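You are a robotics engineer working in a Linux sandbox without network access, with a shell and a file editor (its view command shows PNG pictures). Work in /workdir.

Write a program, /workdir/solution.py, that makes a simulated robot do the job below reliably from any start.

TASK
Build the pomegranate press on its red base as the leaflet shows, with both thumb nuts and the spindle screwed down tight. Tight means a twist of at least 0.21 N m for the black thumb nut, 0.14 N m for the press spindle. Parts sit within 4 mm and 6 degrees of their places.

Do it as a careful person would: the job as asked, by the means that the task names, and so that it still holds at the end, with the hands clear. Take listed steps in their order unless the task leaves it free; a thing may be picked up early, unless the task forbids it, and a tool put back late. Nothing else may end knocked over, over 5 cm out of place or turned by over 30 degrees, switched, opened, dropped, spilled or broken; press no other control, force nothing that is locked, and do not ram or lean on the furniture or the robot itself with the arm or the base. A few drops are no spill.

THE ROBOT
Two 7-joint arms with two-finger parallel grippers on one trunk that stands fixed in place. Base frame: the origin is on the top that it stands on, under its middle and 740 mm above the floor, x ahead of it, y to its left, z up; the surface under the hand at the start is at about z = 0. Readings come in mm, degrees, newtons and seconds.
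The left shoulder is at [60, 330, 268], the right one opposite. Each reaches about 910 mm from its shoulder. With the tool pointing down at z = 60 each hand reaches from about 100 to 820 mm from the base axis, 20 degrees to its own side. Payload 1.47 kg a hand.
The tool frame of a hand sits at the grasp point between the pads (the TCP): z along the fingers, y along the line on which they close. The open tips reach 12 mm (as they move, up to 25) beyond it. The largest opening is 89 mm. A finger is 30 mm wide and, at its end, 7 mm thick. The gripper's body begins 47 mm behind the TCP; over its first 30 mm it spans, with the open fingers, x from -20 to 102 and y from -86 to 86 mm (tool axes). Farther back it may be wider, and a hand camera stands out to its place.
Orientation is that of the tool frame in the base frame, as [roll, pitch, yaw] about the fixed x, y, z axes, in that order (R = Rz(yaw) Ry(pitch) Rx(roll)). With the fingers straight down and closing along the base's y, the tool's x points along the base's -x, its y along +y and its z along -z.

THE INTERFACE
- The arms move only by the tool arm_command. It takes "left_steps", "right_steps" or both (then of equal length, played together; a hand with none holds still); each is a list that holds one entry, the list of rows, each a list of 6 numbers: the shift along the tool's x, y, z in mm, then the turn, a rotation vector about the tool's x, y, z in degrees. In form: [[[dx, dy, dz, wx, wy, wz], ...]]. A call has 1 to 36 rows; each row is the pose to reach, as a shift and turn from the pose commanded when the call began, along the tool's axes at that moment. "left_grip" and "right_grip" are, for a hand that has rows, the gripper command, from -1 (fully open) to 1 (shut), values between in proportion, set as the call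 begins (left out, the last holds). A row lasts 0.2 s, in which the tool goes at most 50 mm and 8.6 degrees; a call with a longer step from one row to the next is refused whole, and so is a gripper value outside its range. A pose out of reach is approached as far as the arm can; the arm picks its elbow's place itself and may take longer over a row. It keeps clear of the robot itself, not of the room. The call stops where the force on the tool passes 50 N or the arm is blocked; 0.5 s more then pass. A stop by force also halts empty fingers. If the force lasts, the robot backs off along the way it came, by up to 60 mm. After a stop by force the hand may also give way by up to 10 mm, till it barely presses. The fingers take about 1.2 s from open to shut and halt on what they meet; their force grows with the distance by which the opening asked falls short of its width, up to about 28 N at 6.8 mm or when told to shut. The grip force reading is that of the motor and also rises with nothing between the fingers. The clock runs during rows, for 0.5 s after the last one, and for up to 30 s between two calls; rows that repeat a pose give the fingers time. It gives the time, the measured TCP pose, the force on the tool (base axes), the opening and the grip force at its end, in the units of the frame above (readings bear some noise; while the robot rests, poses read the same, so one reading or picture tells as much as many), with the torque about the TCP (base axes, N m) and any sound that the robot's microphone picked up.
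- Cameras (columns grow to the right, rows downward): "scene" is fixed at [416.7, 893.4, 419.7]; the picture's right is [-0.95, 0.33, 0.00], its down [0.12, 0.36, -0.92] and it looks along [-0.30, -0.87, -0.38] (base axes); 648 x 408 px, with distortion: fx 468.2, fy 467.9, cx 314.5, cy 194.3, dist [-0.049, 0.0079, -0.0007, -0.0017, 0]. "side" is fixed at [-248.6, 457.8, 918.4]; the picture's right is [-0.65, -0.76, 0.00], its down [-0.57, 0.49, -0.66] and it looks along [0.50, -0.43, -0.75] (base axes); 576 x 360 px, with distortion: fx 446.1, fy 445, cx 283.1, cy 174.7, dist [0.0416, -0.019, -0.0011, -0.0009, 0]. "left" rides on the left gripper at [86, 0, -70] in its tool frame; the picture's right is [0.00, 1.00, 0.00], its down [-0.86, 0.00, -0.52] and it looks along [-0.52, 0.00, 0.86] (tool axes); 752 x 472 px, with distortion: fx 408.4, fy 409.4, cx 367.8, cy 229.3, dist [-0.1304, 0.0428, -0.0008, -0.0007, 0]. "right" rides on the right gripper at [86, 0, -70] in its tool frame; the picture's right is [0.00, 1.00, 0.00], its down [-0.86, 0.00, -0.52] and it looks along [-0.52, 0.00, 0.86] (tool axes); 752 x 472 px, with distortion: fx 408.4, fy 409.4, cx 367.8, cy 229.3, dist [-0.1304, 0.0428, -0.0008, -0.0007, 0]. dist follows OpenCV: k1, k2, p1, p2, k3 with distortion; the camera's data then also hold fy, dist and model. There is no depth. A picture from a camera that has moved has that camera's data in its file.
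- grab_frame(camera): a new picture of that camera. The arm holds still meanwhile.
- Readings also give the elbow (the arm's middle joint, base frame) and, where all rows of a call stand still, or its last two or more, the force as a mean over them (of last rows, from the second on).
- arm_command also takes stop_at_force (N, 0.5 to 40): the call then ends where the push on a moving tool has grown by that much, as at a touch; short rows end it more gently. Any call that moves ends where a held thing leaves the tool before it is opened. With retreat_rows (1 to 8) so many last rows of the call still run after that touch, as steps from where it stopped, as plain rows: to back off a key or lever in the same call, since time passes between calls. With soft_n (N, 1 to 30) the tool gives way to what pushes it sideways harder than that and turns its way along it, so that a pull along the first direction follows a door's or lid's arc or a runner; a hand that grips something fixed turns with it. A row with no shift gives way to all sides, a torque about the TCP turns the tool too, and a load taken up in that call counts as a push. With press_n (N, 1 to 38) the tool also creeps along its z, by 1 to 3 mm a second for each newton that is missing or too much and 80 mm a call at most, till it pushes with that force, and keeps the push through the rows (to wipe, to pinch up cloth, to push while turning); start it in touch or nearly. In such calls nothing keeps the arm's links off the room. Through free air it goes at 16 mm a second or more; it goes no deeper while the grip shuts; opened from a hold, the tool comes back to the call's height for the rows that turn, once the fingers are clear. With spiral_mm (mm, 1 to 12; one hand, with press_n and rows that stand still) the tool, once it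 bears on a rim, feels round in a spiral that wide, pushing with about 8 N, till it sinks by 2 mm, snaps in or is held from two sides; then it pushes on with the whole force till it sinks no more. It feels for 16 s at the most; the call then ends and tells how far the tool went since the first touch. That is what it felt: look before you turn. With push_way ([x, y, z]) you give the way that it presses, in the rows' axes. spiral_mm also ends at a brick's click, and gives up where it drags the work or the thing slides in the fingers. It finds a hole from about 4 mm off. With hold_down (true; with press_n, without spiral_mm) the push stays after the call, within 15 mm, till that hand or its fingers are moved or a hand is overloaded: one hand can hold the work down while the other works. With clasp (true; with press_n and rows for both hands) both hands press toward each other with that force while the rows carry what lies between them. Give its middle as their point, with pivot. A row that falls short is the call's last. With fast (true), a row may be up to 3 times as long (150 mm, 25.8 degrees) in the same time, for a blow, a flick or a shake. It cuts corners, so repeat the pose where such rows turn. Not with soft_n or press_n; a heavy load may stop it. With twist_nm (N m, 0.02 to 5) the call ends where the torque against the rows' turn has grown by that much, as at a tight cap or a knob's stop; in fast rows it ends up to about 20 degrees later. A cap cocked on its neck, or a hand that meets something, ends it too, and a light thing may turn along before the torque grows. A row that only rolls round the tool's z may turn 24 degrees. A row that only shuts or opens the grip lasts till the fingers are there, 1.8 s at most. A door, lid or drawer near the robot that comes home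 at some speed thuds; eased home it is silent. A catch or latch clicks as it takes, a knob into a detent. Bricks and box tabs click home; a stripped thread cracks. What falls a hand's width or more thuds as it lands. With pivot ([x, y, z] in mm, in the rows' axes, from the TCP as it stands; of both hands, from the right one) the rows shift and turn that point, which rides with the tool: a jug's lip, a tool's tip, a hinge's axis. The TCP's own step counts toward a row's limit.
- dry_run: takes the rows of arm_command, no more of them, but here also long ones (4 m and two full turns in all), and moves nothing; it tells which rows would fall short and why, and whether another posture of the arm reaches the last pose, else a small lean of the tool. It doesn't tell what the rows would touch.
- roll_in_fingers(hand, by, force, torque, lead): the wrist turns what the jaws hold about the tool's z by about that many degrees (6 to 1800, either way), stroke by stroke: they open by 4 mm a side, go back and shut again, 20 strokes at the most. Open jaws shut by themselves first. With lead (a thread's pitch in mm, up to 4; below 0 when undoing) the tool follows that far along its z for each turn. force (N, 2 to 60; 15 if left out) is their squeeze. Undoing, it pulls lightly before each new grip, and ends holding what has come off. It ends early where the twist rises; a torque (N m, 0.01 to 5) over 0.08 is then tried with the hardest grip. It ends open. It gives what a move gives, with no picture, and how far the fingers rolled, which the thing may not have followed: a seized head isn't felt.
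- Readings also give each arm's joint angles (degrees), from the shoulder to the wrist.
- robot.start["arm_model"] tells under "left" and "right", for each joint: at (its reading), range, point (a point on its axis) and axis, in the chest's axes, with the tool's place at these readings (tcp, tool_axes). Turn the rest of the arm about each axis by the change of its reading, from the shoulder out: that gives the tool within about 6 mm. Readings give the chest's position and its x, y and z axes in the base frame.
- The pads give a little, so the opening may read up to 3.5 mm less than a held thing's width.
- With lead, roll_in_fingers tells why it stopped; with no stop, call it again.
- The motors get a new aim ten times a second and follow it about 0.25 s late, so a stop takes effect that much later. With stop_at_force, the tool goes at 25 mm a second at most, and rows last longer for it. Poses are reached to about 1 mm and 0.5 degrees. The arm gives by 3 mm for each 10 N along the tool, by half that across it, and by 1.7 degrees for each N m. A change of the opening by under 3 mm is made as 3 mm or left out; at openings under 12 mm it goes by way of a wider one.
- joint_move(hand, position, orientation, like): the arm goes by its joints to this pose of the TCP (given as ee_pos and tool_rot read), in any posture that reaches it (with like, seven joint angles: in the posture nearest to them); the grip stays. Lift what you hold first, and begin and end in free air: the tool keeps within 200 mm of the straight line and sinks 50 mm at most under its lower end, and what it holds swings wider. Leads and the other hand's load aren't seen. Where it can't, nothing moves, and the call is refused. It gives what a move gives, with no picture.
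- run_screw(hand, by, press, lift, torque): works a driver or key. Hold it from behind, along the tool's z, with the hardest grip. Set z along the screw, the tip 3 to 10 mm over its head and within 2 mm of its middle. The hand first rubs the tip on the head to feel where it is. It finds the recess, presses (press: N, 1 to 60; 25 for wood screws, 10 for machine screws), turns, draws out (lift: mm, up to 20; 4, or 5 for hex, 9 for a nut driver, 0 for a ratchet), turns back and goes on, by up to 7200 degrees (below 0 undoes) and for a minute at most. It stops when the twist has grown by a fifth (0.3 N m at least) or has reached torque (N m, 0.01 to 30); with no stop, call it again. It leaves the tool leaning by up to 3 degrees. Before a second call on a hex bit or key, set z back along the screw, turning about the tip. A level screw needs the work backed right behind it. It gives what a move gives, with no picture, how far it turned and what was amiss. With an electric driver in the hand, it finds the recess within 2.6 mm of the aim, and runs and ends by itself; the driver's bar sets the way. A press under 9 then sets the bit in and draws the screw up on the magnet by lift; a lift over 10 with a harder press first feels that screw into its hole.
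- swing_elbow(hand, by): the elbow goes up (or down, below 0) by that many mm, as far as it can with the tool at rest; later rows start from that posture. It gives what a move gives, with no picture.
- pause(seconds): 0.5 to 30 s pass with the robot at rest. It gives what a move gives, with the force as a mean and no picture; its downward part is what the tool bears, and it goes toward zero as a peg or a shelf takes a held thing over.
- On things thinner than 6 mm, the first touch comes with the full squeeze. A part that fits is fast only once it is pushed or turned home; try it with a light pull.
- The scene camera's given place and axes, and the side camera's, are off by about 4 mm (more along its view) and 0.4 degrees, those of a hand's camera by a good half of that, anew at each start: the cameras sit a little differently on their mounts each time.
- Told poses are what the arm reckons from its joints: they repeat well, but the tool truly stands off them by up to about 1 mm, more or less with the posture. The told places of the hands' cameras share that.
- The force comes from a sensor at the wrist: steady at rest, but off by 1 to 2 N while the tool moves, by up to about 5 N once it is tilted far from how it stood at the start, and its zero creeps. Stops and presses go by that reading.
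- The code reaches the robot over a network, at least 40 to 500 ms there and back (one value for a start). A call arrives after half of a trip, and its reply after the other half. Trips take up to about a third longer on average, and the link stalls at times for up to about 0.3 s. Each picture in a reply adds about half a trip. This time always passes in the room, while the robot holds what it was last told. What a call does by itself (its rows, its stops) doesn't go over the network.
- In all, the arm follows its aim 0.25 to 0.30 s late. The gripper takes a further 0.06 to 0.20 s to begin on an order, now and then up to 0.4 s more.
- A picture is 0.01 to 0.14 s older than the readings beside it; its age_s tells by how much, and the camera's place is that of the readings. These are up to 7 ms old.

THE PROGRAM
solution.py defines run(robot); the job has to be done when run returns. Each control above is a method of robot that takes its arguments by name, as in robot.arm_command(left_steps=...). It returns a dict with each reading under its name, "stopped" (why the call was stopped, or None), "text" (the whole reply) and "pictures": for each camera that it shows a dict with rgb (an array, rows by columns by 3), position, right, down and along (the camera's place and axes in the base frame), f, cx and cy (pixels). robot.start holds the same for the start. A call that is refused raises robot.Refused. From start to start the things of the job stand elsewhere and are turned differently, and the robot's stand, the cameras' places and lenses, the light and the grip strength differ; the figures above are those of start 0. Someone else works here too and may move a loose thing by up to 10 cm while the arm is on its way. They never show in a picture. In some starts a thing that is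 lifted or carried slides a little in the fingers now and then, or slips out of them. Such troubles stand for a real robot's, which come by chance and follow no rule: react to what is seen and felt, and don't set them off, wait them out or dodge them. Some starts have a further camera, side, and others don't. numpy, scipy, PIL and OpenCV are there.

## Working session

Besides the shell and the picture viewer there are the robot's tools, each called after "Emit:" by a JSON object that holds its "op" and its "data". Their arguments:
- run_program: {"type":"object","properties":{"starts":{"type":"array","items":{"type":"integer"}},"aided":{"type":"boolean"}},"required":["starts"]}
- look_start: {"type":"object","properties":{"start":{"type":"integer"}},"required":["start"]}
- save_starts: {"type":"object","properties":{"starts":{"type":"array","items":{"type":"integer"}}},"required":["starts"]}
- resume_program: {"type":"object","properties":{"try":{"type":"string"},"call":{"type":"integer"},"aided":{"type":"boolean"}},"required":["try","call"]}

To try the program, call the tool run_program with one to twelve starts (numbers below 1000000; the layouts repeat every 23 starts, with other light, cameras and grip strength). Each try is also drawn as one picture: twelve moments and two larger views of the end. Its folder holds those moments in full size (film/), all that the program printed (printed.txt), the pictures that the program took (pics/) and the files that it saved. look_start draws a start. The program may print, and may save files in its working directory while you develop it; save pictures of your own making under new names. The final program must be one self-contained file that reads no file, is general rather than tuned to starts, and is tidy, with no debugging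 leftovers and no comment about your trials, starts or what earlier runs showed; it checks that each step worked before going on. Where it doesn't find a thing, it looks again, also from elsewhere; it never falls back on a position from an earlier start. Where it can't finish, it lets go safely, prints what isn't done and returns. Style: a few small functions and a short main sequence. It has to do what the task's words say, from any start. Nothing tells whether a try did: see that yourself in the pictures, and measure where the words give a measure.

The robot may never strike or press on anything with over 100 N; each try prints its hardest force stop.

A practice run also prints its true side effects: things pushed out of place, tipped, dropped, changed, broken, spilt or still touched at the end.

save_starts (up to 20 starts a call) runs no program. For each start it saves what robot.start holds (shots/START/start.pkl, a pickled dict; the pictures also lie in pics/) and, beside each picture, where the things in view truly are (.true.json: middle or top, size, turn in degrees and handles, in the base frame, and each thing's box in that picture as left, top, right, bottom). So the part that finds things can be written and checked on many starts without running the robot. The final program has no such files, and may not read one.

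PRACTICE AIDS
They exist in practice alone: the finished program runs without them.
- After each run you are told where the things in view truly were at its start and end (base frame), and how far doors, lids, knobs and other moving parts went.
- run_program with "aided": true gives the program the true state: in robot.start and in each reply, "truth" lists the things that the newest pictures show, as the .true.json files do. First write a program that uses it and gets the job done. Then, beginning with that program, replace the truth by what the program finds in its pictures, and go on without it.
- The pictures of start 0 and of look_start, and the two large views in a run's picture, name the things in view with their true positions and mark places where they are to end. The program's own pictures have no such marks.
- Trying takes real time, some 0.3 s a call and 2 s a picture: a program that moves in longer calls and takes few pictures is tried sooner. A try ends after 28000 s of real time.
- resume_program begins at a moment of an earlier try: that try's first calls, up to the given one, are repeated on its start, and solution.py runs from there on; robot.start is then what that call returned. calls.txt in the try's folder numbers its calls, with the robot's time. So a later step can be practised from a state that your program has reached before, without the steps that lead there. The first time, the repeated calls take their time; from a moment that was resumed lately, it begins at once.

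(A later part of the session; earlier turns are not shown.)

Emit:
{"op": "run_program", "data": {"starts": [1,2,3,5,7,9,12,14,16,19,21,18], "aided": true}}

```text
start 1: the program ran to its end; ended at 774 s after 355 calls; force stops 0; side effects: none; picture: runs/017_start1/film.png
truly, at the start (base frame, mm): red press base middle [255.0, 122.0, 97.0], turned -90.0 degrees; steel juice beaker middle [77.0, -190.0, 26.0], turned -153.0 degrees; black spacer middle [427.0, -211.0, 42.0], turned 179.0 degrees; brass spacer middle [424.0, -317.0, 48.0], turned 179.0 degrees; black spacer middle [425.0, -264.0, 42.0], turned 179.0 degrees; brass spacer middle [423.0, -370.0, 48.0], turned 179.0 degrees; funnel bridge middle [314.0, 406.0, 18.0], turned 0.0 degrees; white drip spout middle [326.0, -228.0, 34.0], turned 179.0 degrees; seed basket middle [197.0, -32.0, 25.0], turned -173.0 degrees; wooden plunger middle [115.0, 58.0, 17.0], turned -170.0 degrees; red crossbar middle [315.0, 321.0, 21.0], turned 0.0 degrees; black thumb nut middle [377.0, 151.0, 9.0], turned 162.0 degrees; black thumb nut middle [376.0, 37.0, 9.0], turned -160.0 degrees; press spindle middle [324.0, -343.0, 46.0], turned -91.0 degrees; leaflet middle [523.0, 99.0, 133.0], turned -91.0 degrees; bar rest middle [315.0, 366.0, 7.0], turned 0.0 degrees
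truly, at the end (base frame, mm): red press base middle [255.0, 122.0, 97.0], turned -90.0 degrees; steel juice beaker middle [75.0, -187.0, 26.0], turned -155.0 degrees; black spacer middle [427.0, -211.0, 42.0], turned 179.0 degrees; brass spacer middle [424.0, -317.0, 48.0], turned 179.0 degrees; black spacer middle [425.0, -264.0, 42.0], turned 179.0 degrees; brass spacer middle [423.0, -370.0, 48.0], turned 179.0 degrees; funnel bridge middle [314.0, 406.0, 18.0], turned 0.0 degrees; white drip spout middle [326.0, -228.0, 34.0], turned 179.0 degrees; seed basket middle [197.0, -32.0, 25.0], turned -173.0 degrees; wooden plunger middle [115.0, 58.0, 17.0], turned -170.0 degrees; red crossbar middle [315.0, 321.0, 21.0], turned 0.0 degrees; black thumb nut middle [377.0, 151.0, 9.0], turned 162.0 degrees; black thumb nut middle [376.0, 37.0, 9.0], turned -160.0 degrees; press spindle middle [324.0, -343.0, 46.0], turned -91.0 degrees; rock salt jar middle [270.0, 595.0, 74.0], turned 180.0 degrees; peppercorn jar middle [365.0, 595.0, 74.0], turned 180.0 degrees
juice beaker: the press is not where it was
juice beaker: the press is not where it was
juice beaker: the press is not where it was
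juice beaker: the press is not where it was
juice beaker: the press is not where it was
juice beaker: carrying it was stopped
Not done: juice beaker, black spacer, black spacer, funnel bridge, drip spout, seed basket, plunger, brass spacer, brass spacer, crossbar, thumb nut, thumb nut, spindle

start 2: the program ran to its end; ended at 884 s after 347 calls; force stops 0; side effects: none; picture: runs/017_start2/film.png
truly, at the start (base frame, mm): red press base middle [245.0, 104.0, 97.0], turned -84.0 degrees; steel juice beaker middle [64.0, -200.0, 26.0], turned -162.0 degrees; black spacer middle [365.0, -216.0, 42.0], turned 176.0 degrees; brass spacer middle [359.0, -322.0, 48.0], turned 176.0 degrees; black spacer middle [362.0, -269.0, 42.0], turned 176.0 degrees; brass spacer middle [355.0, -375.0, 48.0], turned 176.0 degrees; funnel bridge middle [258.0, 395.0, 18.0], turned 16.0 degrees; white drip spout middle [264.0, -230.0, 34.0], turned 176.0 degrees; seed basket middle [102.0, 57.0, 25.0], turned 177.0 degrees; wooden plunger middle [125.0, 138.0, 17.0], turned 152.0 degrees; red crossbar middle [281.0, 313.0, 21.0], turned 16.0 degrees; black thumb nut middle [355.0, 148.0, 9.0], turned 169.0 degrees; black thumb nut middle [359.0, 96.0, 9.0], turned -167.0 degrees; press spindle middle [257.0, -344.0, 46.0], turned -94.0 degrees; leaflet middle [512.0, 80.0, 133.0], turned -93.0 degrees; bar rest middle [269.0, 357.0, 7.0], turned 16.0 degrees
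truly, at the end (base frame, mm): red press base middle [245.0, 104.0, 97.0], turned -84.0 degrees; steel juice beaker middle [61.0, -200.0, 26.0], turned -160.0 degrees; black spacer middle [365.0, -216.0, 42.0], turned 176.0 degrees; brass spacer middle [359.0, -322.0, 48.0], turned 176.0 degrees; black spacer middle [362.0, -269.0, 42.0], turned 176.0 degrees; brass spacer middle [355.0, -375.0, 48.0], turned 176.0 degrees; funnel bridge middle [258.0, 395.0, 18.0], turned 16.0 degrees; white drip spout middle [264.0, -230.0, 34.0], turned 176.0 degrees; seed basket middle [102.0, 57.0, 25.0], turned 177.0 degrees; wooden plunger middle [125.0, 138.0, 17.0], turned 152.0 degrees; red crossbar middle [281.0, 313.0, 21.0], turned 16.0 degrees; black thumb nut middle [355.0, 148.0, 9.0], turned 169.0 degrees; black thumb nut middle [359.0, 96.0, 9.0], turned -167.0 degrees; press spindle middle [257.0, -344.0, 46.0], turned -94.0 degrees; rock salt jar middle [270.0, 595.0, 74.0], turned 180.0 degrees; peppercorn jar middle [365.0, 595.0, 74.0], turned 180.0 degrees
juice beaker: carrying it was stopped
juice beaker: carrying it was stopped
juice beaker: the press is not where it was
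juice beaker: the press is not where it was
juice beaker: the press is not where it was
juice beaker: the press is not where it was
Not done: juice beaker, black spacer, black spacer, funnel bridge, drip spout, seed basket, plunger, brass spacer, brass spacer, crossbar, thumb nut, thumb nut, spindle

start 3: the program ran to its end; ended at 753 s after 346 calls; force stops 0; side effects: none; picture: runs/017_start3/film.png
truly, at the start (base frame, mm): red press base middle [308.0, 170.0, 97.0], turned -101.0 degrees; steel juice beaker middle [106.0, -70.0, 26.0], turned -170.0 degrees; black spacer middle [448.0, -162.0, 42.0], turned -175.0 degrees; brass spacer middle [457.0, -268.0, 48.0], turned -175.0 degrees; black spacer middle [453.0, -215.0, 42.0], turned -175.0 degrees; brass spacer middle [461.0, -321.0, 48.0], turned -175.0 degrees; funnel bridge middle [227.0, 440.0, 18.0], turned 9.0 degrees; white drip spout middle [350.0, -191.0, 34.0], turned -175.0 degrees; seed basket middle [164.0, 84.0, 25.0], turned -170.0 degrees; wooden plunger middle [155.0, 200.0, 17.0], turned 144.0 degrees; red crossbar middle [240.0, 356.0, 21.0], turned 9.0 degrees; black thumb nut middle [415.0, 220.0, 9.0], turned -180.0 degrees; black thumb nut middle [415.0, 150.0, 9.0], turned -180.0 degrees; press spindle middle [360.0, -305.0, 46.0], turned -85.0 degrees; steel mill crown middle [415.0, 550.0, 25.0], turned -180.0 degrees; steel mill crown middle [320.0, 550.0, 25.0], turned -180.0 degrees
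truly, at the end (base frame, mm): red press base middle [308.0, 170.0, 97.0], turned -101.0 degrees; steel juice beaker middle [133.0, 2.0, 26.0], turned -172.0 degrees; black spacer middle [448.0, -162.0, 42.0], turned -175.0 degrees; brass spacer middle [457.0, -268.0, 48.0], turned -175.0 degrees; black spacer middle [453.0, -215.0, 42.0], turned -175.0 degrees; brass spacer middle [461.0, -321.0, 48.0], turned -175.0 degrees; funnel bridge middle [227.0, 440.0, 18.0], turned 9.0 degrees; white drip spout middle [350.0, -191.0, 34.0], turned -175.0 degrees; seed basket middle [164.0, 84.0, 25.0], turned -170.0 degrees; wooden plunger middle [155.0, 200.0, 17.0], turned 144.0 degrees; red crossbar middle [240.0, 356.0, 21.0], turned 9.0 degrees; black thumb nut middle [415.0, 220.0, 9.0], turned -180.0 degrees; black thumb nut middle [415.0, 150.0, 9.0], turned -180.0 degrees; press spindle middle [360.0, -305.0, 46.0], turned -85.0 degrees; rock salt jar middle [320.0, 645.0, 74.0], turned -180.0 degrees; steel mill crown middle [320.0, 550.0, 25.0], turned -180.0 degrees
juice beaker: the press is not where it was
juice beaker: the press is not where it was
juice beaker: the press is not where it was
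juice beaker: the press is not where it was
juice beaker: it is not where it was
juice beaker: the press is not where it was
Not done: juice beaker, black spacer, black spacer, funnel bridge, drip spout, seed basket, plunger, brass spacer, brass spacer, crossbar, thumb nut, thumb nut, spindle

start 5: the program ran to its end; ended at 860 s after 355 calls; force stops 0; side effects: none; picture: runs/017_start5/film.png
truly, at the start (base frame, mm): red press base middle [244.0, 113.0, 97.0], turned -95.0 degrees; steel juice beaker middle [157.0, -233.0, 26.0], turned -149.0 degrees; black spacer middle [372.0, -208.0, 42.0], turned -178.0 degrees; brass spacer middle [376.0, -314.0, 48.0], turned -178.0 degrees; black spacer middle [374.0, -261.0, 42.0], turned -178.0 degrees; brass spacer middle [379.0, -367.0, 48.0], turned -178.0 degrees; funnel bridge middle [245.0, 371.0, 18.0], turned 2.0 degrees; white drip spout middle [273.0, -232.0, 34.0], turned -178.0 degrees; seed basket middle [119.0, 65.0, 25.0], turned 171.0 degrees; wooden plunger middle [115.0, 166.0, 17.0], turned 154.0 degrees; red crossbar middle [248.0, 286.0, 21.0], turned 2.0 degrees; black thumb nut middle [380.0, 235.0, 9.0], turned -169.0 degrees; black thumb nut middle [344.0, 176.0, 9.0], turned -179.0 degrees; press spindle middle [278.0, -347.0, 46.0], turned -88.0 degrees; leaflet middle [517.0, 147.0, 133.0], turned -92.0 degrees; steel mill crown middle [365.0, 500.0, 25.0], turned -180.0 degrees
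truly, at the end (base frame, mm): red press base middle [244.0, 113.0, 97.0], turned -95.0 degrees; steel juice beaker middle [158.0, -234.0, 26.0], turned -150.0 degrees; black spacer middle [372.0, -208.0, 42.0], turned -178.0 degrees; brass spacer middle [376.0, -314.0, 48.0], turned -178.0 degrees; black spacer middle [374.0, -261.0, 42.0], turned -178.0 degrees; brass spacer middle [379.0, -367.0, 48.0], turned -178.0 degrees; funnel bridge middle [245.0, 371.0, 18.0], turned 2.0 degrees; white drip spout middle [273.0, -232.0, 34.0], turned -178.0 degrees; seed basket middle [119.0, 65.0, 25.0], turned 171.0 degrees; wooden plunger middle [115.0, 166.0, 17.0], turned 154.0 degrees; red crossbar middle [248.0, 286.0, 21.0], turned 2.0 degrees; black thumb nut middle [380.0, 235.0, 9.0], turned -169.0 degrees; black thumb nut middle [344.0, 176.0, 9.0], turned -179.0 degrees; press spindle middle [278.0, -347.0, 46.0], turned -88.0 degrees; rock salt jar middle [270.0, 595.0, 74.0], turned -180.0 degrees; peppercorn jar middle [365.0, 595.0, 74.0], turned -180.0 degrees
juice beaker: the press is not where it was
juice beaker: the press is not where it was
juice beaker: the press is not where it was
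juice beaker: the press is not where it was
juice beaker: the press is not where it was
juice beaker: the press is not where it was
Not done: juice beaker, black spacer, black spacer, funnel bridge, drip spout, seed basket, plunger, brass spacer, brass spacer, crossbar, thumb nut, thumb nut, spindle

start 7: the program ran to its end; ended at 745 s after 361 calls; force stops 0; side effects: none; picture: runs/017_start7/film.png
truly, at the start (base frame, mm): red press base middle [256.0, 90.0, 97.0], turned -101.0 degrees; steel juice beaker middle [99.0, -224.0, 26.0], turned -173.0 degrees; black spacer middle [376.0, -198.0, 42.0], turned 178.0 degrees; brass spacer middle [372.0, -304.0, 48.0], turned 178.0 degrees; black spacer middle [374.0, -251.0, 42.0], turned 178.0 degrees; brass spacer middle [370.0, -357.0, 48.0], turned 178.0 degrees; funnel bridge middle [257.0, 358.0, 18.0], turned -32.0 degrees; white drip spout middle [276.0, -214.0, 34.0], turned 178.0 degrees; seed basket middle [95.0, 77.0, 25.0], turned 151.0 degrees; wooden plunger middle [90.0, 161.0, 17.0], turned -177.0 degrees; red crossbar middle [213.0, 285.0, 21.0], turned -32.0 degrees; black thumb nut middle [375.0, 212.0, 9.0], turned 177.0 degrees; black thumb nut middle [376.0, 77.0, 9.0], turned 177.0 degrees; press spindle middle [271.0, -329.0, 46.0], turned -92.0 degrees; steel mill crown middle [365.0, 500.0, 25.0], turned -180.0 degrees; leaflet middle [518.0, 153.0, 133.0], turned -93.0 degrees
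truly, at the end (base frame, mm): red press base middle [256.0, 90.0, 97.0], turned -101.0 degrees; steel juice beaker middle [256.0, 90.0, 46.0], turned -94.0 degrees; black spacer middle [271.0, 167.0, 53.0], turned 37.0 degrees; brass spacer middle [372.0, -304.0, 48.0], turned 178.0 degrees; black spacer middle [241.0, 14.0, 53.0], turned 36.0 degrees; brass spacer middle [370.0, -357.0, 48.0], turned 178.0 degrees; funnel bridge middle [256.0, 91.0, 90.0], turned -101.0 degrees; white drip spout middle [318.0, -85.0, 22.0], turned 152.0 degrees; seed basket middle [95.0, 77.0, 25.0], turned 151.0 degrees; wooden plunger middle [90.0, 161.0, 17.0], turned -177.0 degrees; red crossbar middle [213.0, 285.0, 21.0], turned -32.0 degrees; black thumb nut middle [375.0, 212.0, 9.0], turned 177.0 degrees; black thumb nut middle [376.0, 77.0, 9.0], turned 177.0 degrees; press spindle middle [271.0, -329.0, 46.0], turned -92.0 degrees; rock salt jar middle [270.0, 595.0, 74.0], turned -180.0 degrees; peppercorn jar middle [365.0, 595.0, 74.0], turned -180.0 degrees
juice beaker: in place
black spacer: in place
black spacer: in place
funnel bridge: in place
drip spout: carrying it was stopped
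drip spout: it is not in sight
drip spout: it is not where it was
drip spout: it is not in sight
drip spout: it is not in sight
drip spout: it is not where it was
Not done: drip spout, seed basket, plunger, brass spacer, brass spacer, crossbar, thumb nut, thumb nut, spindle

start 9: the program ran to its end; ended at 767 s after 354 calls; force stops 0; side effects: none; picture: runs/017_start9/film.png
truly, at the start (base frame, mm): red press base middle [241.0, 117.0, 97.0], turned -88.0 degrees; steel juice beaker middle [155.0, -258.0, 26.0], turned -165.0 degrees; black spacer middle [367.0, -192.0, 42.0], turned 180.0 degrees; brass spacer middle [366.0, -298.0, 48.0], turned 180.0 degrees; black spacer middle [367.0, -245.0, 42.0], turned 180.0 degrees; brass spacer middle [366.0, -351.0, 48.0], turned 180.0 degrees; funnel bridge middle [222.0, 404.0, 18.0], turned 11.0 degrees; white drip spout middle [267.0, -211.0, 34.0], turned 180.0 degrees; seed basket middle [85.0, 64.0, 25.0], turned 166.0 degrees; wooden plunger middle [126.0, 197.0, 17.0], turned -153.0 degrees; red crossbar middle [238.0, 320.0, 21.0], turned 11.0 degrees; black thumb nut middle [357.0, 225.0, 9.0], turned 171.0 degrees; black thumb nut middle [358.0, 172.0, 9.0], turned -179.0 degrees; press spindle middle [266.0, -326.0, 46.0], turned -90.0 degrees; leaflet middle [513.0, 95.0, 133.0], turned -90.0 degrees; bar rest middle [229.0, 365.0, 7.0], turned 11.0 degrees
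truly, at the end (base frame, mm): red press base middle [241.0, 117.0, 97.0], turned -88.0 degrees; steel juice beaker middle [157.0, -256.0, 26.0], turned -166.0 degrees; black spacer middle [367.0, -192.0, 42.0], turned 180.0 degrees; brass spacer middle [366.0, -298.0, 48.0], turned 180.0 degrees; black spacer middle [367.0, -245.0, 42.0], turned 180.0 degrees; brass spacer middle [366.0, -351.0, 48.0], turned 180.0 degrees; funnel bridge middle [222.0, 404.0, 18.0], turned 11.0 degrees; white drip spout middle [267.0, -211.0, 34.0], turned 180.0 degrees; seed basket middle [85.0, 64.0, 25.0], turned 166.0 degrees; wooden plunger middle [126.0, 197.0, 17.0], turned -153.0 degrees; red crossbar middle [238.0, 320.0, 21.0], turned 11.0 degrees; black thumb nut middle [357.0, 225.0, 9.0], turned 171.0 degrees; black thumb nut middle [358.0, 172.0, 9.0], turned -179.0 degrees; press spindle middle [266.0, -326.0, 46.0], turned -90.0 degrees; rock salt jar middle [270.0, 595.0, 74.0], turned 180.0 degrees; peppercorn jar middle [365.0, 595.0, 74.0], turned 180.0 degrees
juice beaker: the press is not where it was
juice beaker: the press is not where it was
juice beaker: the press is not where it was
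juice beaker: the press is not where it was
juice beaker: the press is not where it was
juice beaker: the press is not where it was
Not done: juice beaker, black spacer, black spacer, funnel bridge, drip spout, seed basket, plunger, brass spacer, brass spacer, crossbar, thumb nut, thumb nut, spindle

start 12: the program ran to its end; ended at 871 s after 367 calls; force stops 0; side effects: none; picture: runs/017_start12/film.png
truly, at the start (base frame, mm): red press base middle [297.0, 148.0, 97.0], turned -96.0 degrees; steel juice beaker middle [107.0, -158.0, 26.0], turned -154.0 degrees; black spacer middle [423.0, -176.0, 42.0], turned 176.0 degrees; brass spacer middle [415.0, -282.0, 48.0], turned 176.0 degrees; black spacer middle [419.0, -229.0, 42.0], turned 176.0 degrees; brass spacer middle [411.0, -335.0, 48.0], turned 176.0 degrees; funnel bridge middle [260.0, 438.0, 18.0], turned -17.0 degrees; white drip spout middle [322.0, -189.0, 34.0], turned 176.0 degrees; seed basket middle [119.0, 125.0, 25.0], turned -157.0 degrees; wooden plunger middle [149.0, 206.0, 17.0], turned 171.0 degrees; red crossbar middle [235.0, 357.0, 21.0], turned -17.0 degrees; black thumb nut middle [374.0, 310.0, 9.0], turned 167.0 degrees; black thumb nut middle [408.0, 119.0, 9.0], turned 154.0 degrees; press spindle middle [313.0, -303.0, 46.0], turned -94.0 degrees; steel mill crown middle [415.0, 550.0, 25.0], turned 180.0 degrees; steel mill crown middle [320.0, 550.0, 25.0], turned 180.0 degrees
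truly, at the end (base frame, mm): red press base middle [297.0, 148.0, 97.0], turned -96.0 degrees; steel juice beaker middle [105.0, -156.0, 26.0], turned -155.0 degrees; black spacer middle [423.0, -176.0, 42.0], turned 176.0 degrees; brass spacer middle [415.0, -282.0, 48.0], turned 176.0 degrees; black spacer middle [419.0, -229.0, 42.0], turned 176.0 degrees; brass spacer middle [411.0, -335.0, 48.0], turned 176.0 degrees; funnel bridge middle [260.0, 438.0, 18.0], turned -17.0 degrees; white drip spout middle [322.0, -189.0, 34.0], turned 176.0 degrees; seed basket middle [119.0, 125.0, 25.0], turned -157.0 degrees; wooden plunger middle [149.0, 206.0, 17.0], turned 171.0 degrees; red crossbar middle [235.0, 357.0, 21.0], turned -17.0 degrees; black thumb nut middle [374.0, 310.0, 9.0], turned 167.0 degrees; black thumb nut middle [408.0, 119.0, 9.0], turned 154.0 degrees; press spindle middle [313.0, -303.0, 46.0], turned -94.0 degrees; rock salt jar middle [320.0, 645.0, 74.0], turned 180.0 degrees; steel mill crown middle [320.0, 550.0, 25.0], turned 180.0 degrees
juice beaker: the press is not where it was
juice beaker: the press is not where it was
juice beaker: the press is not where it was
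juice beaker: the press is not where it was
juice beaker: the press is not where it was
juice beaker: the press is not where it was
Not done: juice beaker, black spacer, black spacer, funnel bridge, drip spout, seed basket, plunger, brass spacer, brass spacer, crossbar, thumb nut, thumb nut, spindle

start 14: the program ran to its end; ended at 772 s after 366 calls; force stops 0; side effects: none; picture: runs/017_start14/film.png
truly, at the start (base frame, mm): red press base middle [243.0, 141.0, 97.0], turned -91.0 degrees; steel juice beaker middle [40.0, -142.0, 26.0], turned -175.0 degrees; black spacer middle [358.0, -176.0, 42.0], turned -180.0 degrees; brass spacer middle [359.0, -282.0, 48.0], turned -180.0 degrees; black spacer middle [358.0, -229.0, 42.0], turned -180.0 degrees; brass spacer middle [359.0, -335.0, 48.0], turned -180.0 degrees; funnel bridge middle [319.0, 403.0, 18.0], turned -10.0 degrees; white drip spout middle [258.0, -196.0, 34.0], turned -180.0 degrees; seed basket middle [96.0, 81.0, 25.0], turned -172.0 degrees; wooden plunger middle [115.0, 187.0, 17.0], turned 164.0 degrees; red crossbar middle [304.0, 320.0, 21.0], turned -10.0 degrees; black thumb nut middle [374.0, 163.0, 9.0], turned 179.0 degrees; black thumb nut middle [359.0, 106.0, 9.0], turned 160.0 degrees; press spindle middle [259.0, -311.0, 46.0], turned -90.0 degrees; leaflet middle [530.0, 28.0, 133.0], turned -89.0 degrees; steel mill crown middle [365.0, 500.0, 25.0], turned 180.0 degrees
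truly, at the end (base frame, mm): red press base middle [243.0, 141.0, 97.0], turned -91.0 degrees; steel juice beaker middle [39.0, -141.0, 26.0], turned -176.0 degrees; black spacer middle [358.0, -176.0, 42.0], turned -180.0 degrees; brass spacer middle [359.0, -282.0, 48.0], turned -180.0 degrees; black spacer middle [358.0, -229.0, 42.0], turned -180.0 degrees; brass spacer middle [359.0, -335.0, 48.0], turned -180.0 degrees; funnel bridge middle [319.0, 403.0, 18.0], turned -10.0 degrees; white drip spout middle [258.0, -196.0, 34.0], turned -180.0 degrees; seed basket middle [96.0, 81.0, 25.0], turned -172.0 degrees; wooden plunger middle [115.0, 187.0, 17.0], turned 164.0 degrees; red crossbar middle [304.0, 320.0, 21.0], turned -10.0 degrees; black thumb nut middle [374.0, 163.0, 9.0], turned 179.0 degrees; black thumb nut middle [359.0, 106.0, 9.0], turned 160.0 degrees; press spindle middle [259.0, -311.0, 46.0], turned -90.0 degrees; rock salt jar middle [270.0, 595.0, 74.0], turned 180.0 degrees; peppercorn jar middle [365.0, 595.0, 74.0], turned 180.0 degrees
juice beaker: the press is not where it was
juice beaker: the press is not where it was
juice beaker: the press is not where it was
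juice beaker: the press is not where it was
juice beaker: the press is not where it was
juice beaker: the press is not where it was
Not done: juice beaker, black spacer, black spacer, funnel bridge, drip spout, seed basket, plunger, brass spacer, brass spacer, crossbar, thumb nut, thumb nut, spindle

start 16: the program ran to its end; ended at 861 s after 330 calls; force stops 0; side effects: none; picture: runs/017_start16/film.png
truly, at the start (base frame, mm): red press base middle [251.0, 97.0, 97.0], turned -84.0 degrees; steel juice beaker middle [136.0, -158.0, 26.0], turned 146.0 degrees; black spacer middle [352.0, -190.0, 42.0], turned -178.0 degrees; brass spacer middle [357.0, -296.0, 48.0], turned -178.0 degrees; black spacer middle [355.0, -243.0, 42.0], turned -178.0 degrees; brass spacer middle [359.0, -349.0, 48.0], turned -178.0 degrees; funnel bridge middle [292.0, 385.0, 18.0], turned -1.0 degrees; white drip spout middle [253.0, -215.0, 34.0], turned -178.0 degrees; seed basket middle [122.0, 69.0, 25.0], turned 164.0 degrees; wooden plunger middle [127.0, 201.0, 17.0], turned 177.0 degrees; red crossbar middle [291.0, 300.0, 21.0], turned -1.0 degrees; black thumb nut middle [377.0, 159.0, 9.0], turned -179.0 degrees; black thumb nut middle [351.0, 68.0, 9.0], turned -171.0 degrees; press spindle middle [258.0, -329.0, 46.0], turned -88.0 degrees; steel mill crown middle [365.0, 500.0, 25.0], turned -180.0 degrees; leaflet middle [524.0, 13.0, 133.0], turned -88.0 degrees
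truly, at the end (base frame, mm): red press base middle [251.0, 97.0, 97.0], turned -84.0 degrees; steel juice beaker middle [148.0, -102.0, 26.0], turned 149.0 degrees; black spacer middle [352.0, -190.0, 42.0], turned -178.0 degrees; brass spacer middle [357.0, -296.0, 48.0], turned -178.0 degrees; black spacer middle [355.0, -243.0, 42.0], turned -178.0 degrees; brass spacer middle [359.0, -349.0, 48.0], turned -178.0 degrees; funnel bridge middle [292.0, 385.0, 18.0], turned -1.0 degrees; white drip spout middle [253.0, -215.0, 34.0], turned -178.0 degrees; seed basket middle [122.0, 69.0, 25.0], turned 164.0 degrees; wooden plunger middle [127.0, 201.0, 17.0], turned 177.0 degrees; red crossbar middle [291.0, 300.0, 21.0], turned -1.0 degrees; black thumb nut middle [377.0, 159.0, 9.0], turned -179.0 degrees; black thumb nut middle [351.0, 68.0, 9.0], turned -171.0 degrees; press spindle middle [258.0, -329.0, 46.0], turned -88.0 degrees; rock salt jar middle [270.0, 595.0, 74.0], turned -180.0 degrees; peppercorn jar middle [365.0, 595.0, 74.0], turned -180.0 degrees
juice beaker: the press is not where it was
juice beaker: the press is not where it was
juice beaker: the press is not where it was
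juice beaker: the press is not where it was
juice beaker: it is not where it was
juice beaker: the press is not where it was
Not done: juice beaker, black spacer, black spacer, funnel bridge, drip spout, seed basket, plunger, brass spacer, brass spacer, crossbar, thumb nut, thumb nut, spindle

start 19: the program ran to its end; ended at 760 s after 355 calls; force stops 0; side effects: none; picture: runs/017_start19/film.png
truly, at the start (base frame, mm): red press base middle [241.0, 108.0, 97.0], turned -95.0 degrees; steel juice beaker middle [138.0, -107.0, 26.0], turned -161.0 degrees; black spacer middle [378.0, -218.0, 42.0], turned -177.0 degrees; brass spacer middle [384.0, -324.0, 48.0], turned -177.0 degrees; black spacer middle [381.0, -271.0, 42.0], turned -177.0 degrees; brass spacer middle [388.0, -377.0, 48.0], turned -177.0 degrees; funnel bridge middle [292.0, 359.0, 18.0], turned 4.0 degrees; white drip spout middle [279.0, -244.0, 34.0], turned -177.0 degrees; seed basket middle [116.0, 68.0, 25.0], turned -176.0 degrees; wooden plunger middle [104.0, 172.0, 17.0], turned -147.0 degrees; red crossbar middle [299.0, 274.0, 21.0], turned 4.0 degrees; black thumb nut middle [369.0, 194.0, 9.0], turned 146.0 degrees; black thumb nut middle [344.0, 63.0, 9.0], turned 173.0 degrees; press spindle middle [286.0, -359.0, 46.0], turned -87.0 degrees; leaflet middle [510.0, 42.0, 133.0], turned -91.0 degrees; bar rest middle [295.0, 319.0, 7.0], turned 4.0 degrees
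truly, at the end (base frame, mm): red press base middle [241.0, 108.0, 97.0], turned -95.0 degrees; steel juice beaker middle [134.0, -128.0, 26.0], turned -157.0 degrees; black spacer middle [378.0, -218.0, 42.0], turned -177.0 degrees; brass spacer middle [384.0, -324.0, 48.0], turned -177.0 degrees; black spacer middle [381.0, -271.0, 42.0], turned -177.0 degrees; brass spacer middle [388.0, -377.0, 48.0], turned -177.0 degrees; funnel bridge middle [292.0, 359.0, 18.0], turned 4.0 degrees; white drip spout middle [279.0, -244.0, 34.0], turned -177.0 degrees; seed basket middle [116.0, 68.0, 25.0], turned -176.0 degrees; wooden plunger middle [104.0, 172.0, 17.0], turned -147.0 degrees; red crossbar middle [299.0, 274.0, 21.0], turned 4.0 degrees; black thumb nut middle [369.0, 194.0, 9.0], turned 146.0 degrees; black thumb nut middle [344.0, 63.0, 9.0], turned 173.0 degrees; press spindle middle [286.0, -359.0, 46.0], turned -87.0 degrees; rock salt jar middle [270.0, 595.0, 74.0], turned 180.0 degrees; peppercorn jar middle [365.0, 595.0, 74.0], turned 180.0 degrees
juice beaker: the press is not where it was
juice beaker: the press is not where it was
juice beaker: the press is not where it was
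juice beaker: the press is not where it was
juice beaker: the press is not where it was
juice beaker: the press is not where it was
Not done: juice beaker, black spacer, black spacer, funnel bridge, drip spout, seed basket, plunger, brass spacer, brass spacer, crossbar, thumb nut, thumb nut, spindle

start 21: the program ran to its end; ended at 819 s after 366 calls; force stops 0; side effects: none; picture: runs/017_start21/film.png
truly, at the start (base frame, mm): red press base middle [241.0, 138.0, 97.0], turned -93.0 degrees; steel juice beaker middle [166.0, -197.0, 26.0], turned 174.0 degrees; black spacer middle [415.0, -215.0, 42.0], turned 178.0 degrees; brass spacer middle [410.0, -321.0, 48.0], turned 178.0 degrees; black spacer middle [412.0, -268.0, 42.0], turned 178.0 degrees; brass spacer middle [408.0, -374.0, 48.0], turned 178.0 degrees; funnel bridge middle [327.0, 399.0, 18.0], turned -11.0 degrees; white drip spout middle [314.0, -231.0, 34.0], turned 178.0 degrees; seed basket middle [129.0, 42.0, 25.0], turned -161.0 degrees; wooden plunger middle [100.0, 201.0, 17.0], turned -170.0 degrees; red crossbar middle [311.0, 316.0, 21.0], turned -11.0 degrees; black thumb nut middle [347.0, 183.0, 9.0], turned -154.0 degrees; black thumb nut middle [356.0, 43.0, 9.0], turned 165.0 degrees; press spindle middle [309.0, -346.0, 46.0], turned -92.0 degrees; leaflet middle [520.0, 99.0, 133.0], turned -90.0 degrees; steel mill crown middle [365.0, 500.0, 25.0], turned 180.0 degrees
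truly, at the end (base frame, mm): red press base middle [241.0, 138.0, 97.0], turned -93.0 degrees; steel juice beaker middle [166.0, -195.0, 26.0], turned 173.0 degrees; black spacer middle [415.0, -215.0, 42.0], turned 178.0 degrees; brass spacer middle [410.0, -321.0, 48.0], turned 178.0 degrees; black spacer middle [412.0, -268.0, 42.0], turned 178.0 degrees; brass spacer middle [408.0, -374.0, 48.0], turned 178.0 degrees; funnel bridge middle [327.0, 399.0, 18.0], turned -11.0 degrees; white drip spout middle [314.0, -231.0, 34.0], turned 178.0 degrees; seed basket middle [129.0, 42.0, 25.0], turned -161.0 degrees; wooden plunger middle [100.0, 201.0, 17.0], turned -170.0 degrees; red crossbar middle [311.0, 316.0, 21.0], turned -11.0 degrees; black thumb nut middle [347.0, 183.0, 9.0], turned -154.0 degrees; black thumb nut middle [356.0, 43.0, 9.0], turned 165.0 degrees; press spindle middle [309.0, -346.0, 46.0], turned -92.0 degrees; rock salt jar middle [270.0, 595.0, 74.0], turned 180.0 degrees; peppercorn jar middle [365.0, 595.0, 74.0], turned 180.0 degrees
juice beaker: the press is not where it was
juice beaker: the press is not where it was
juice beaker: the press is not where it was
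juice beaker: the press is not where it was
juice beaker: the press is not where it was
juice beaker: the press is not where it was
Not done: juice beaker, black spacer, black spacer, funnel bridge, drip spout, seed basket, plunger, brass spacer, brass spacer, crossbar, thumb nut, thumb nut, spindle

start 18: the program ran to its end; ended at 569 s after 231 calls; force stops 0; side effects: pp cup is still touched; picture: runs/017_start18/film.png
truly, at the start (base frame, mm): red press base middle [270.0, 128.0, 97.0], turned -93.0 degrees; steel juice beaker middle [66.0, -145.0, 26.0], turned 167.0 degrees; black spacer middle [351.0, -200.0, 42.0], turned -174.0 degrees; brass spacer middle [361.0, -305.0, 48.0], turned -174.0 degrees; black spacer middle [356.0, -253.0, 42.0], turned -174.0 degrees; brass spacer middle [366.0, -358.0, 48.0], turned -174.0 degrees; funnel bridge middle [270.0, 370.0, 18.0], turned -2.0 degrees; white drip spout middle [253.0, -229.0, 34.0], turned -174.0 degrees; seed basket middle [127.0, 52.0, 25.0], turned 171.0 degrees; wooden plunger middle [91.0, 180.0, 17.0], turned -167.0 degrees; red crossbar middle [267.0, 285.0, 21.0], turned -2.0 degrees; black thumb nut middle [369.0, 209.0, 9.0], turned 169.0 degrees; black thumb nut middle [367.0, 158.0, 9.0], turned 169.0 degrees; press spindle middle [264.0, -344.0, 46.0], turned -84.0 degrees; leaflet middle [518.0, 105.0, 133.0], turned -88.0 degrees; steel mill crown middle [365.0, 500.0, 25.0], turned 180.0 degrees
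truly, at the end (base frame, mm): red press base middle [270.0, 128.0, 97.0], turned -93.0 degrees; steel juice beaker middle [400.0, -521.0, 314.0], turned 35.0 degrees; black spacer middle [351.0, -200.0, 42.0], turned -174.0 degrees; brass spacer middle [361.0, -305.0, 48.0], turned -174.0 degrees; black spacer middle [356.0, -253.0, 42.0], turned -174.0 degrees; brass spacer middle [366.0, -358.0, 48.0], turned -174.0 degrees; funnel bridge middle [270.0, 370.0, 18.0], turned -2.0 degrees; white drip spout middle [253.0, -229.0, 34.0], turned -174.0 degrees; seed basket middle [127.0, 52.0, 25.0], turned 171.0 degrees; wooden plunger middle [91.0, 180.0, 17.0], turned -167.0 degrees; red crossbar middle [267.0, 285.0, 21.0], turned -2.0 degrees; black thumb nut middle [369.0, 209.0, 9.0], turned 169.0 degrees; black thumb nut middle [367.0, 158.0, 9.0], turned 169.0 degrees; press spindle middle [264.0, -344.0, 46.0], turned -84.0 degrees; rock salt jar middle [270.0, 595.0, 74.0], turned 180.0 degrees; peppercorn jar middle [365.0, 595.0, 74.0], turned 180.0 degrees
juice beaker: the press is not where it was
juice beaker: it is not where it was
juice beaker: it is not where it was
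juice beaker: it is not in sight
juice beaker: it is not where it was
juice beaker: it is not where it was
Not done: juice beaker, black spacer, black spacer, funnel bridge, drip spout, seed basket, plunger, brass spacer, brass spacer, crossbar, thumb nut, thumb nut, spindle
```

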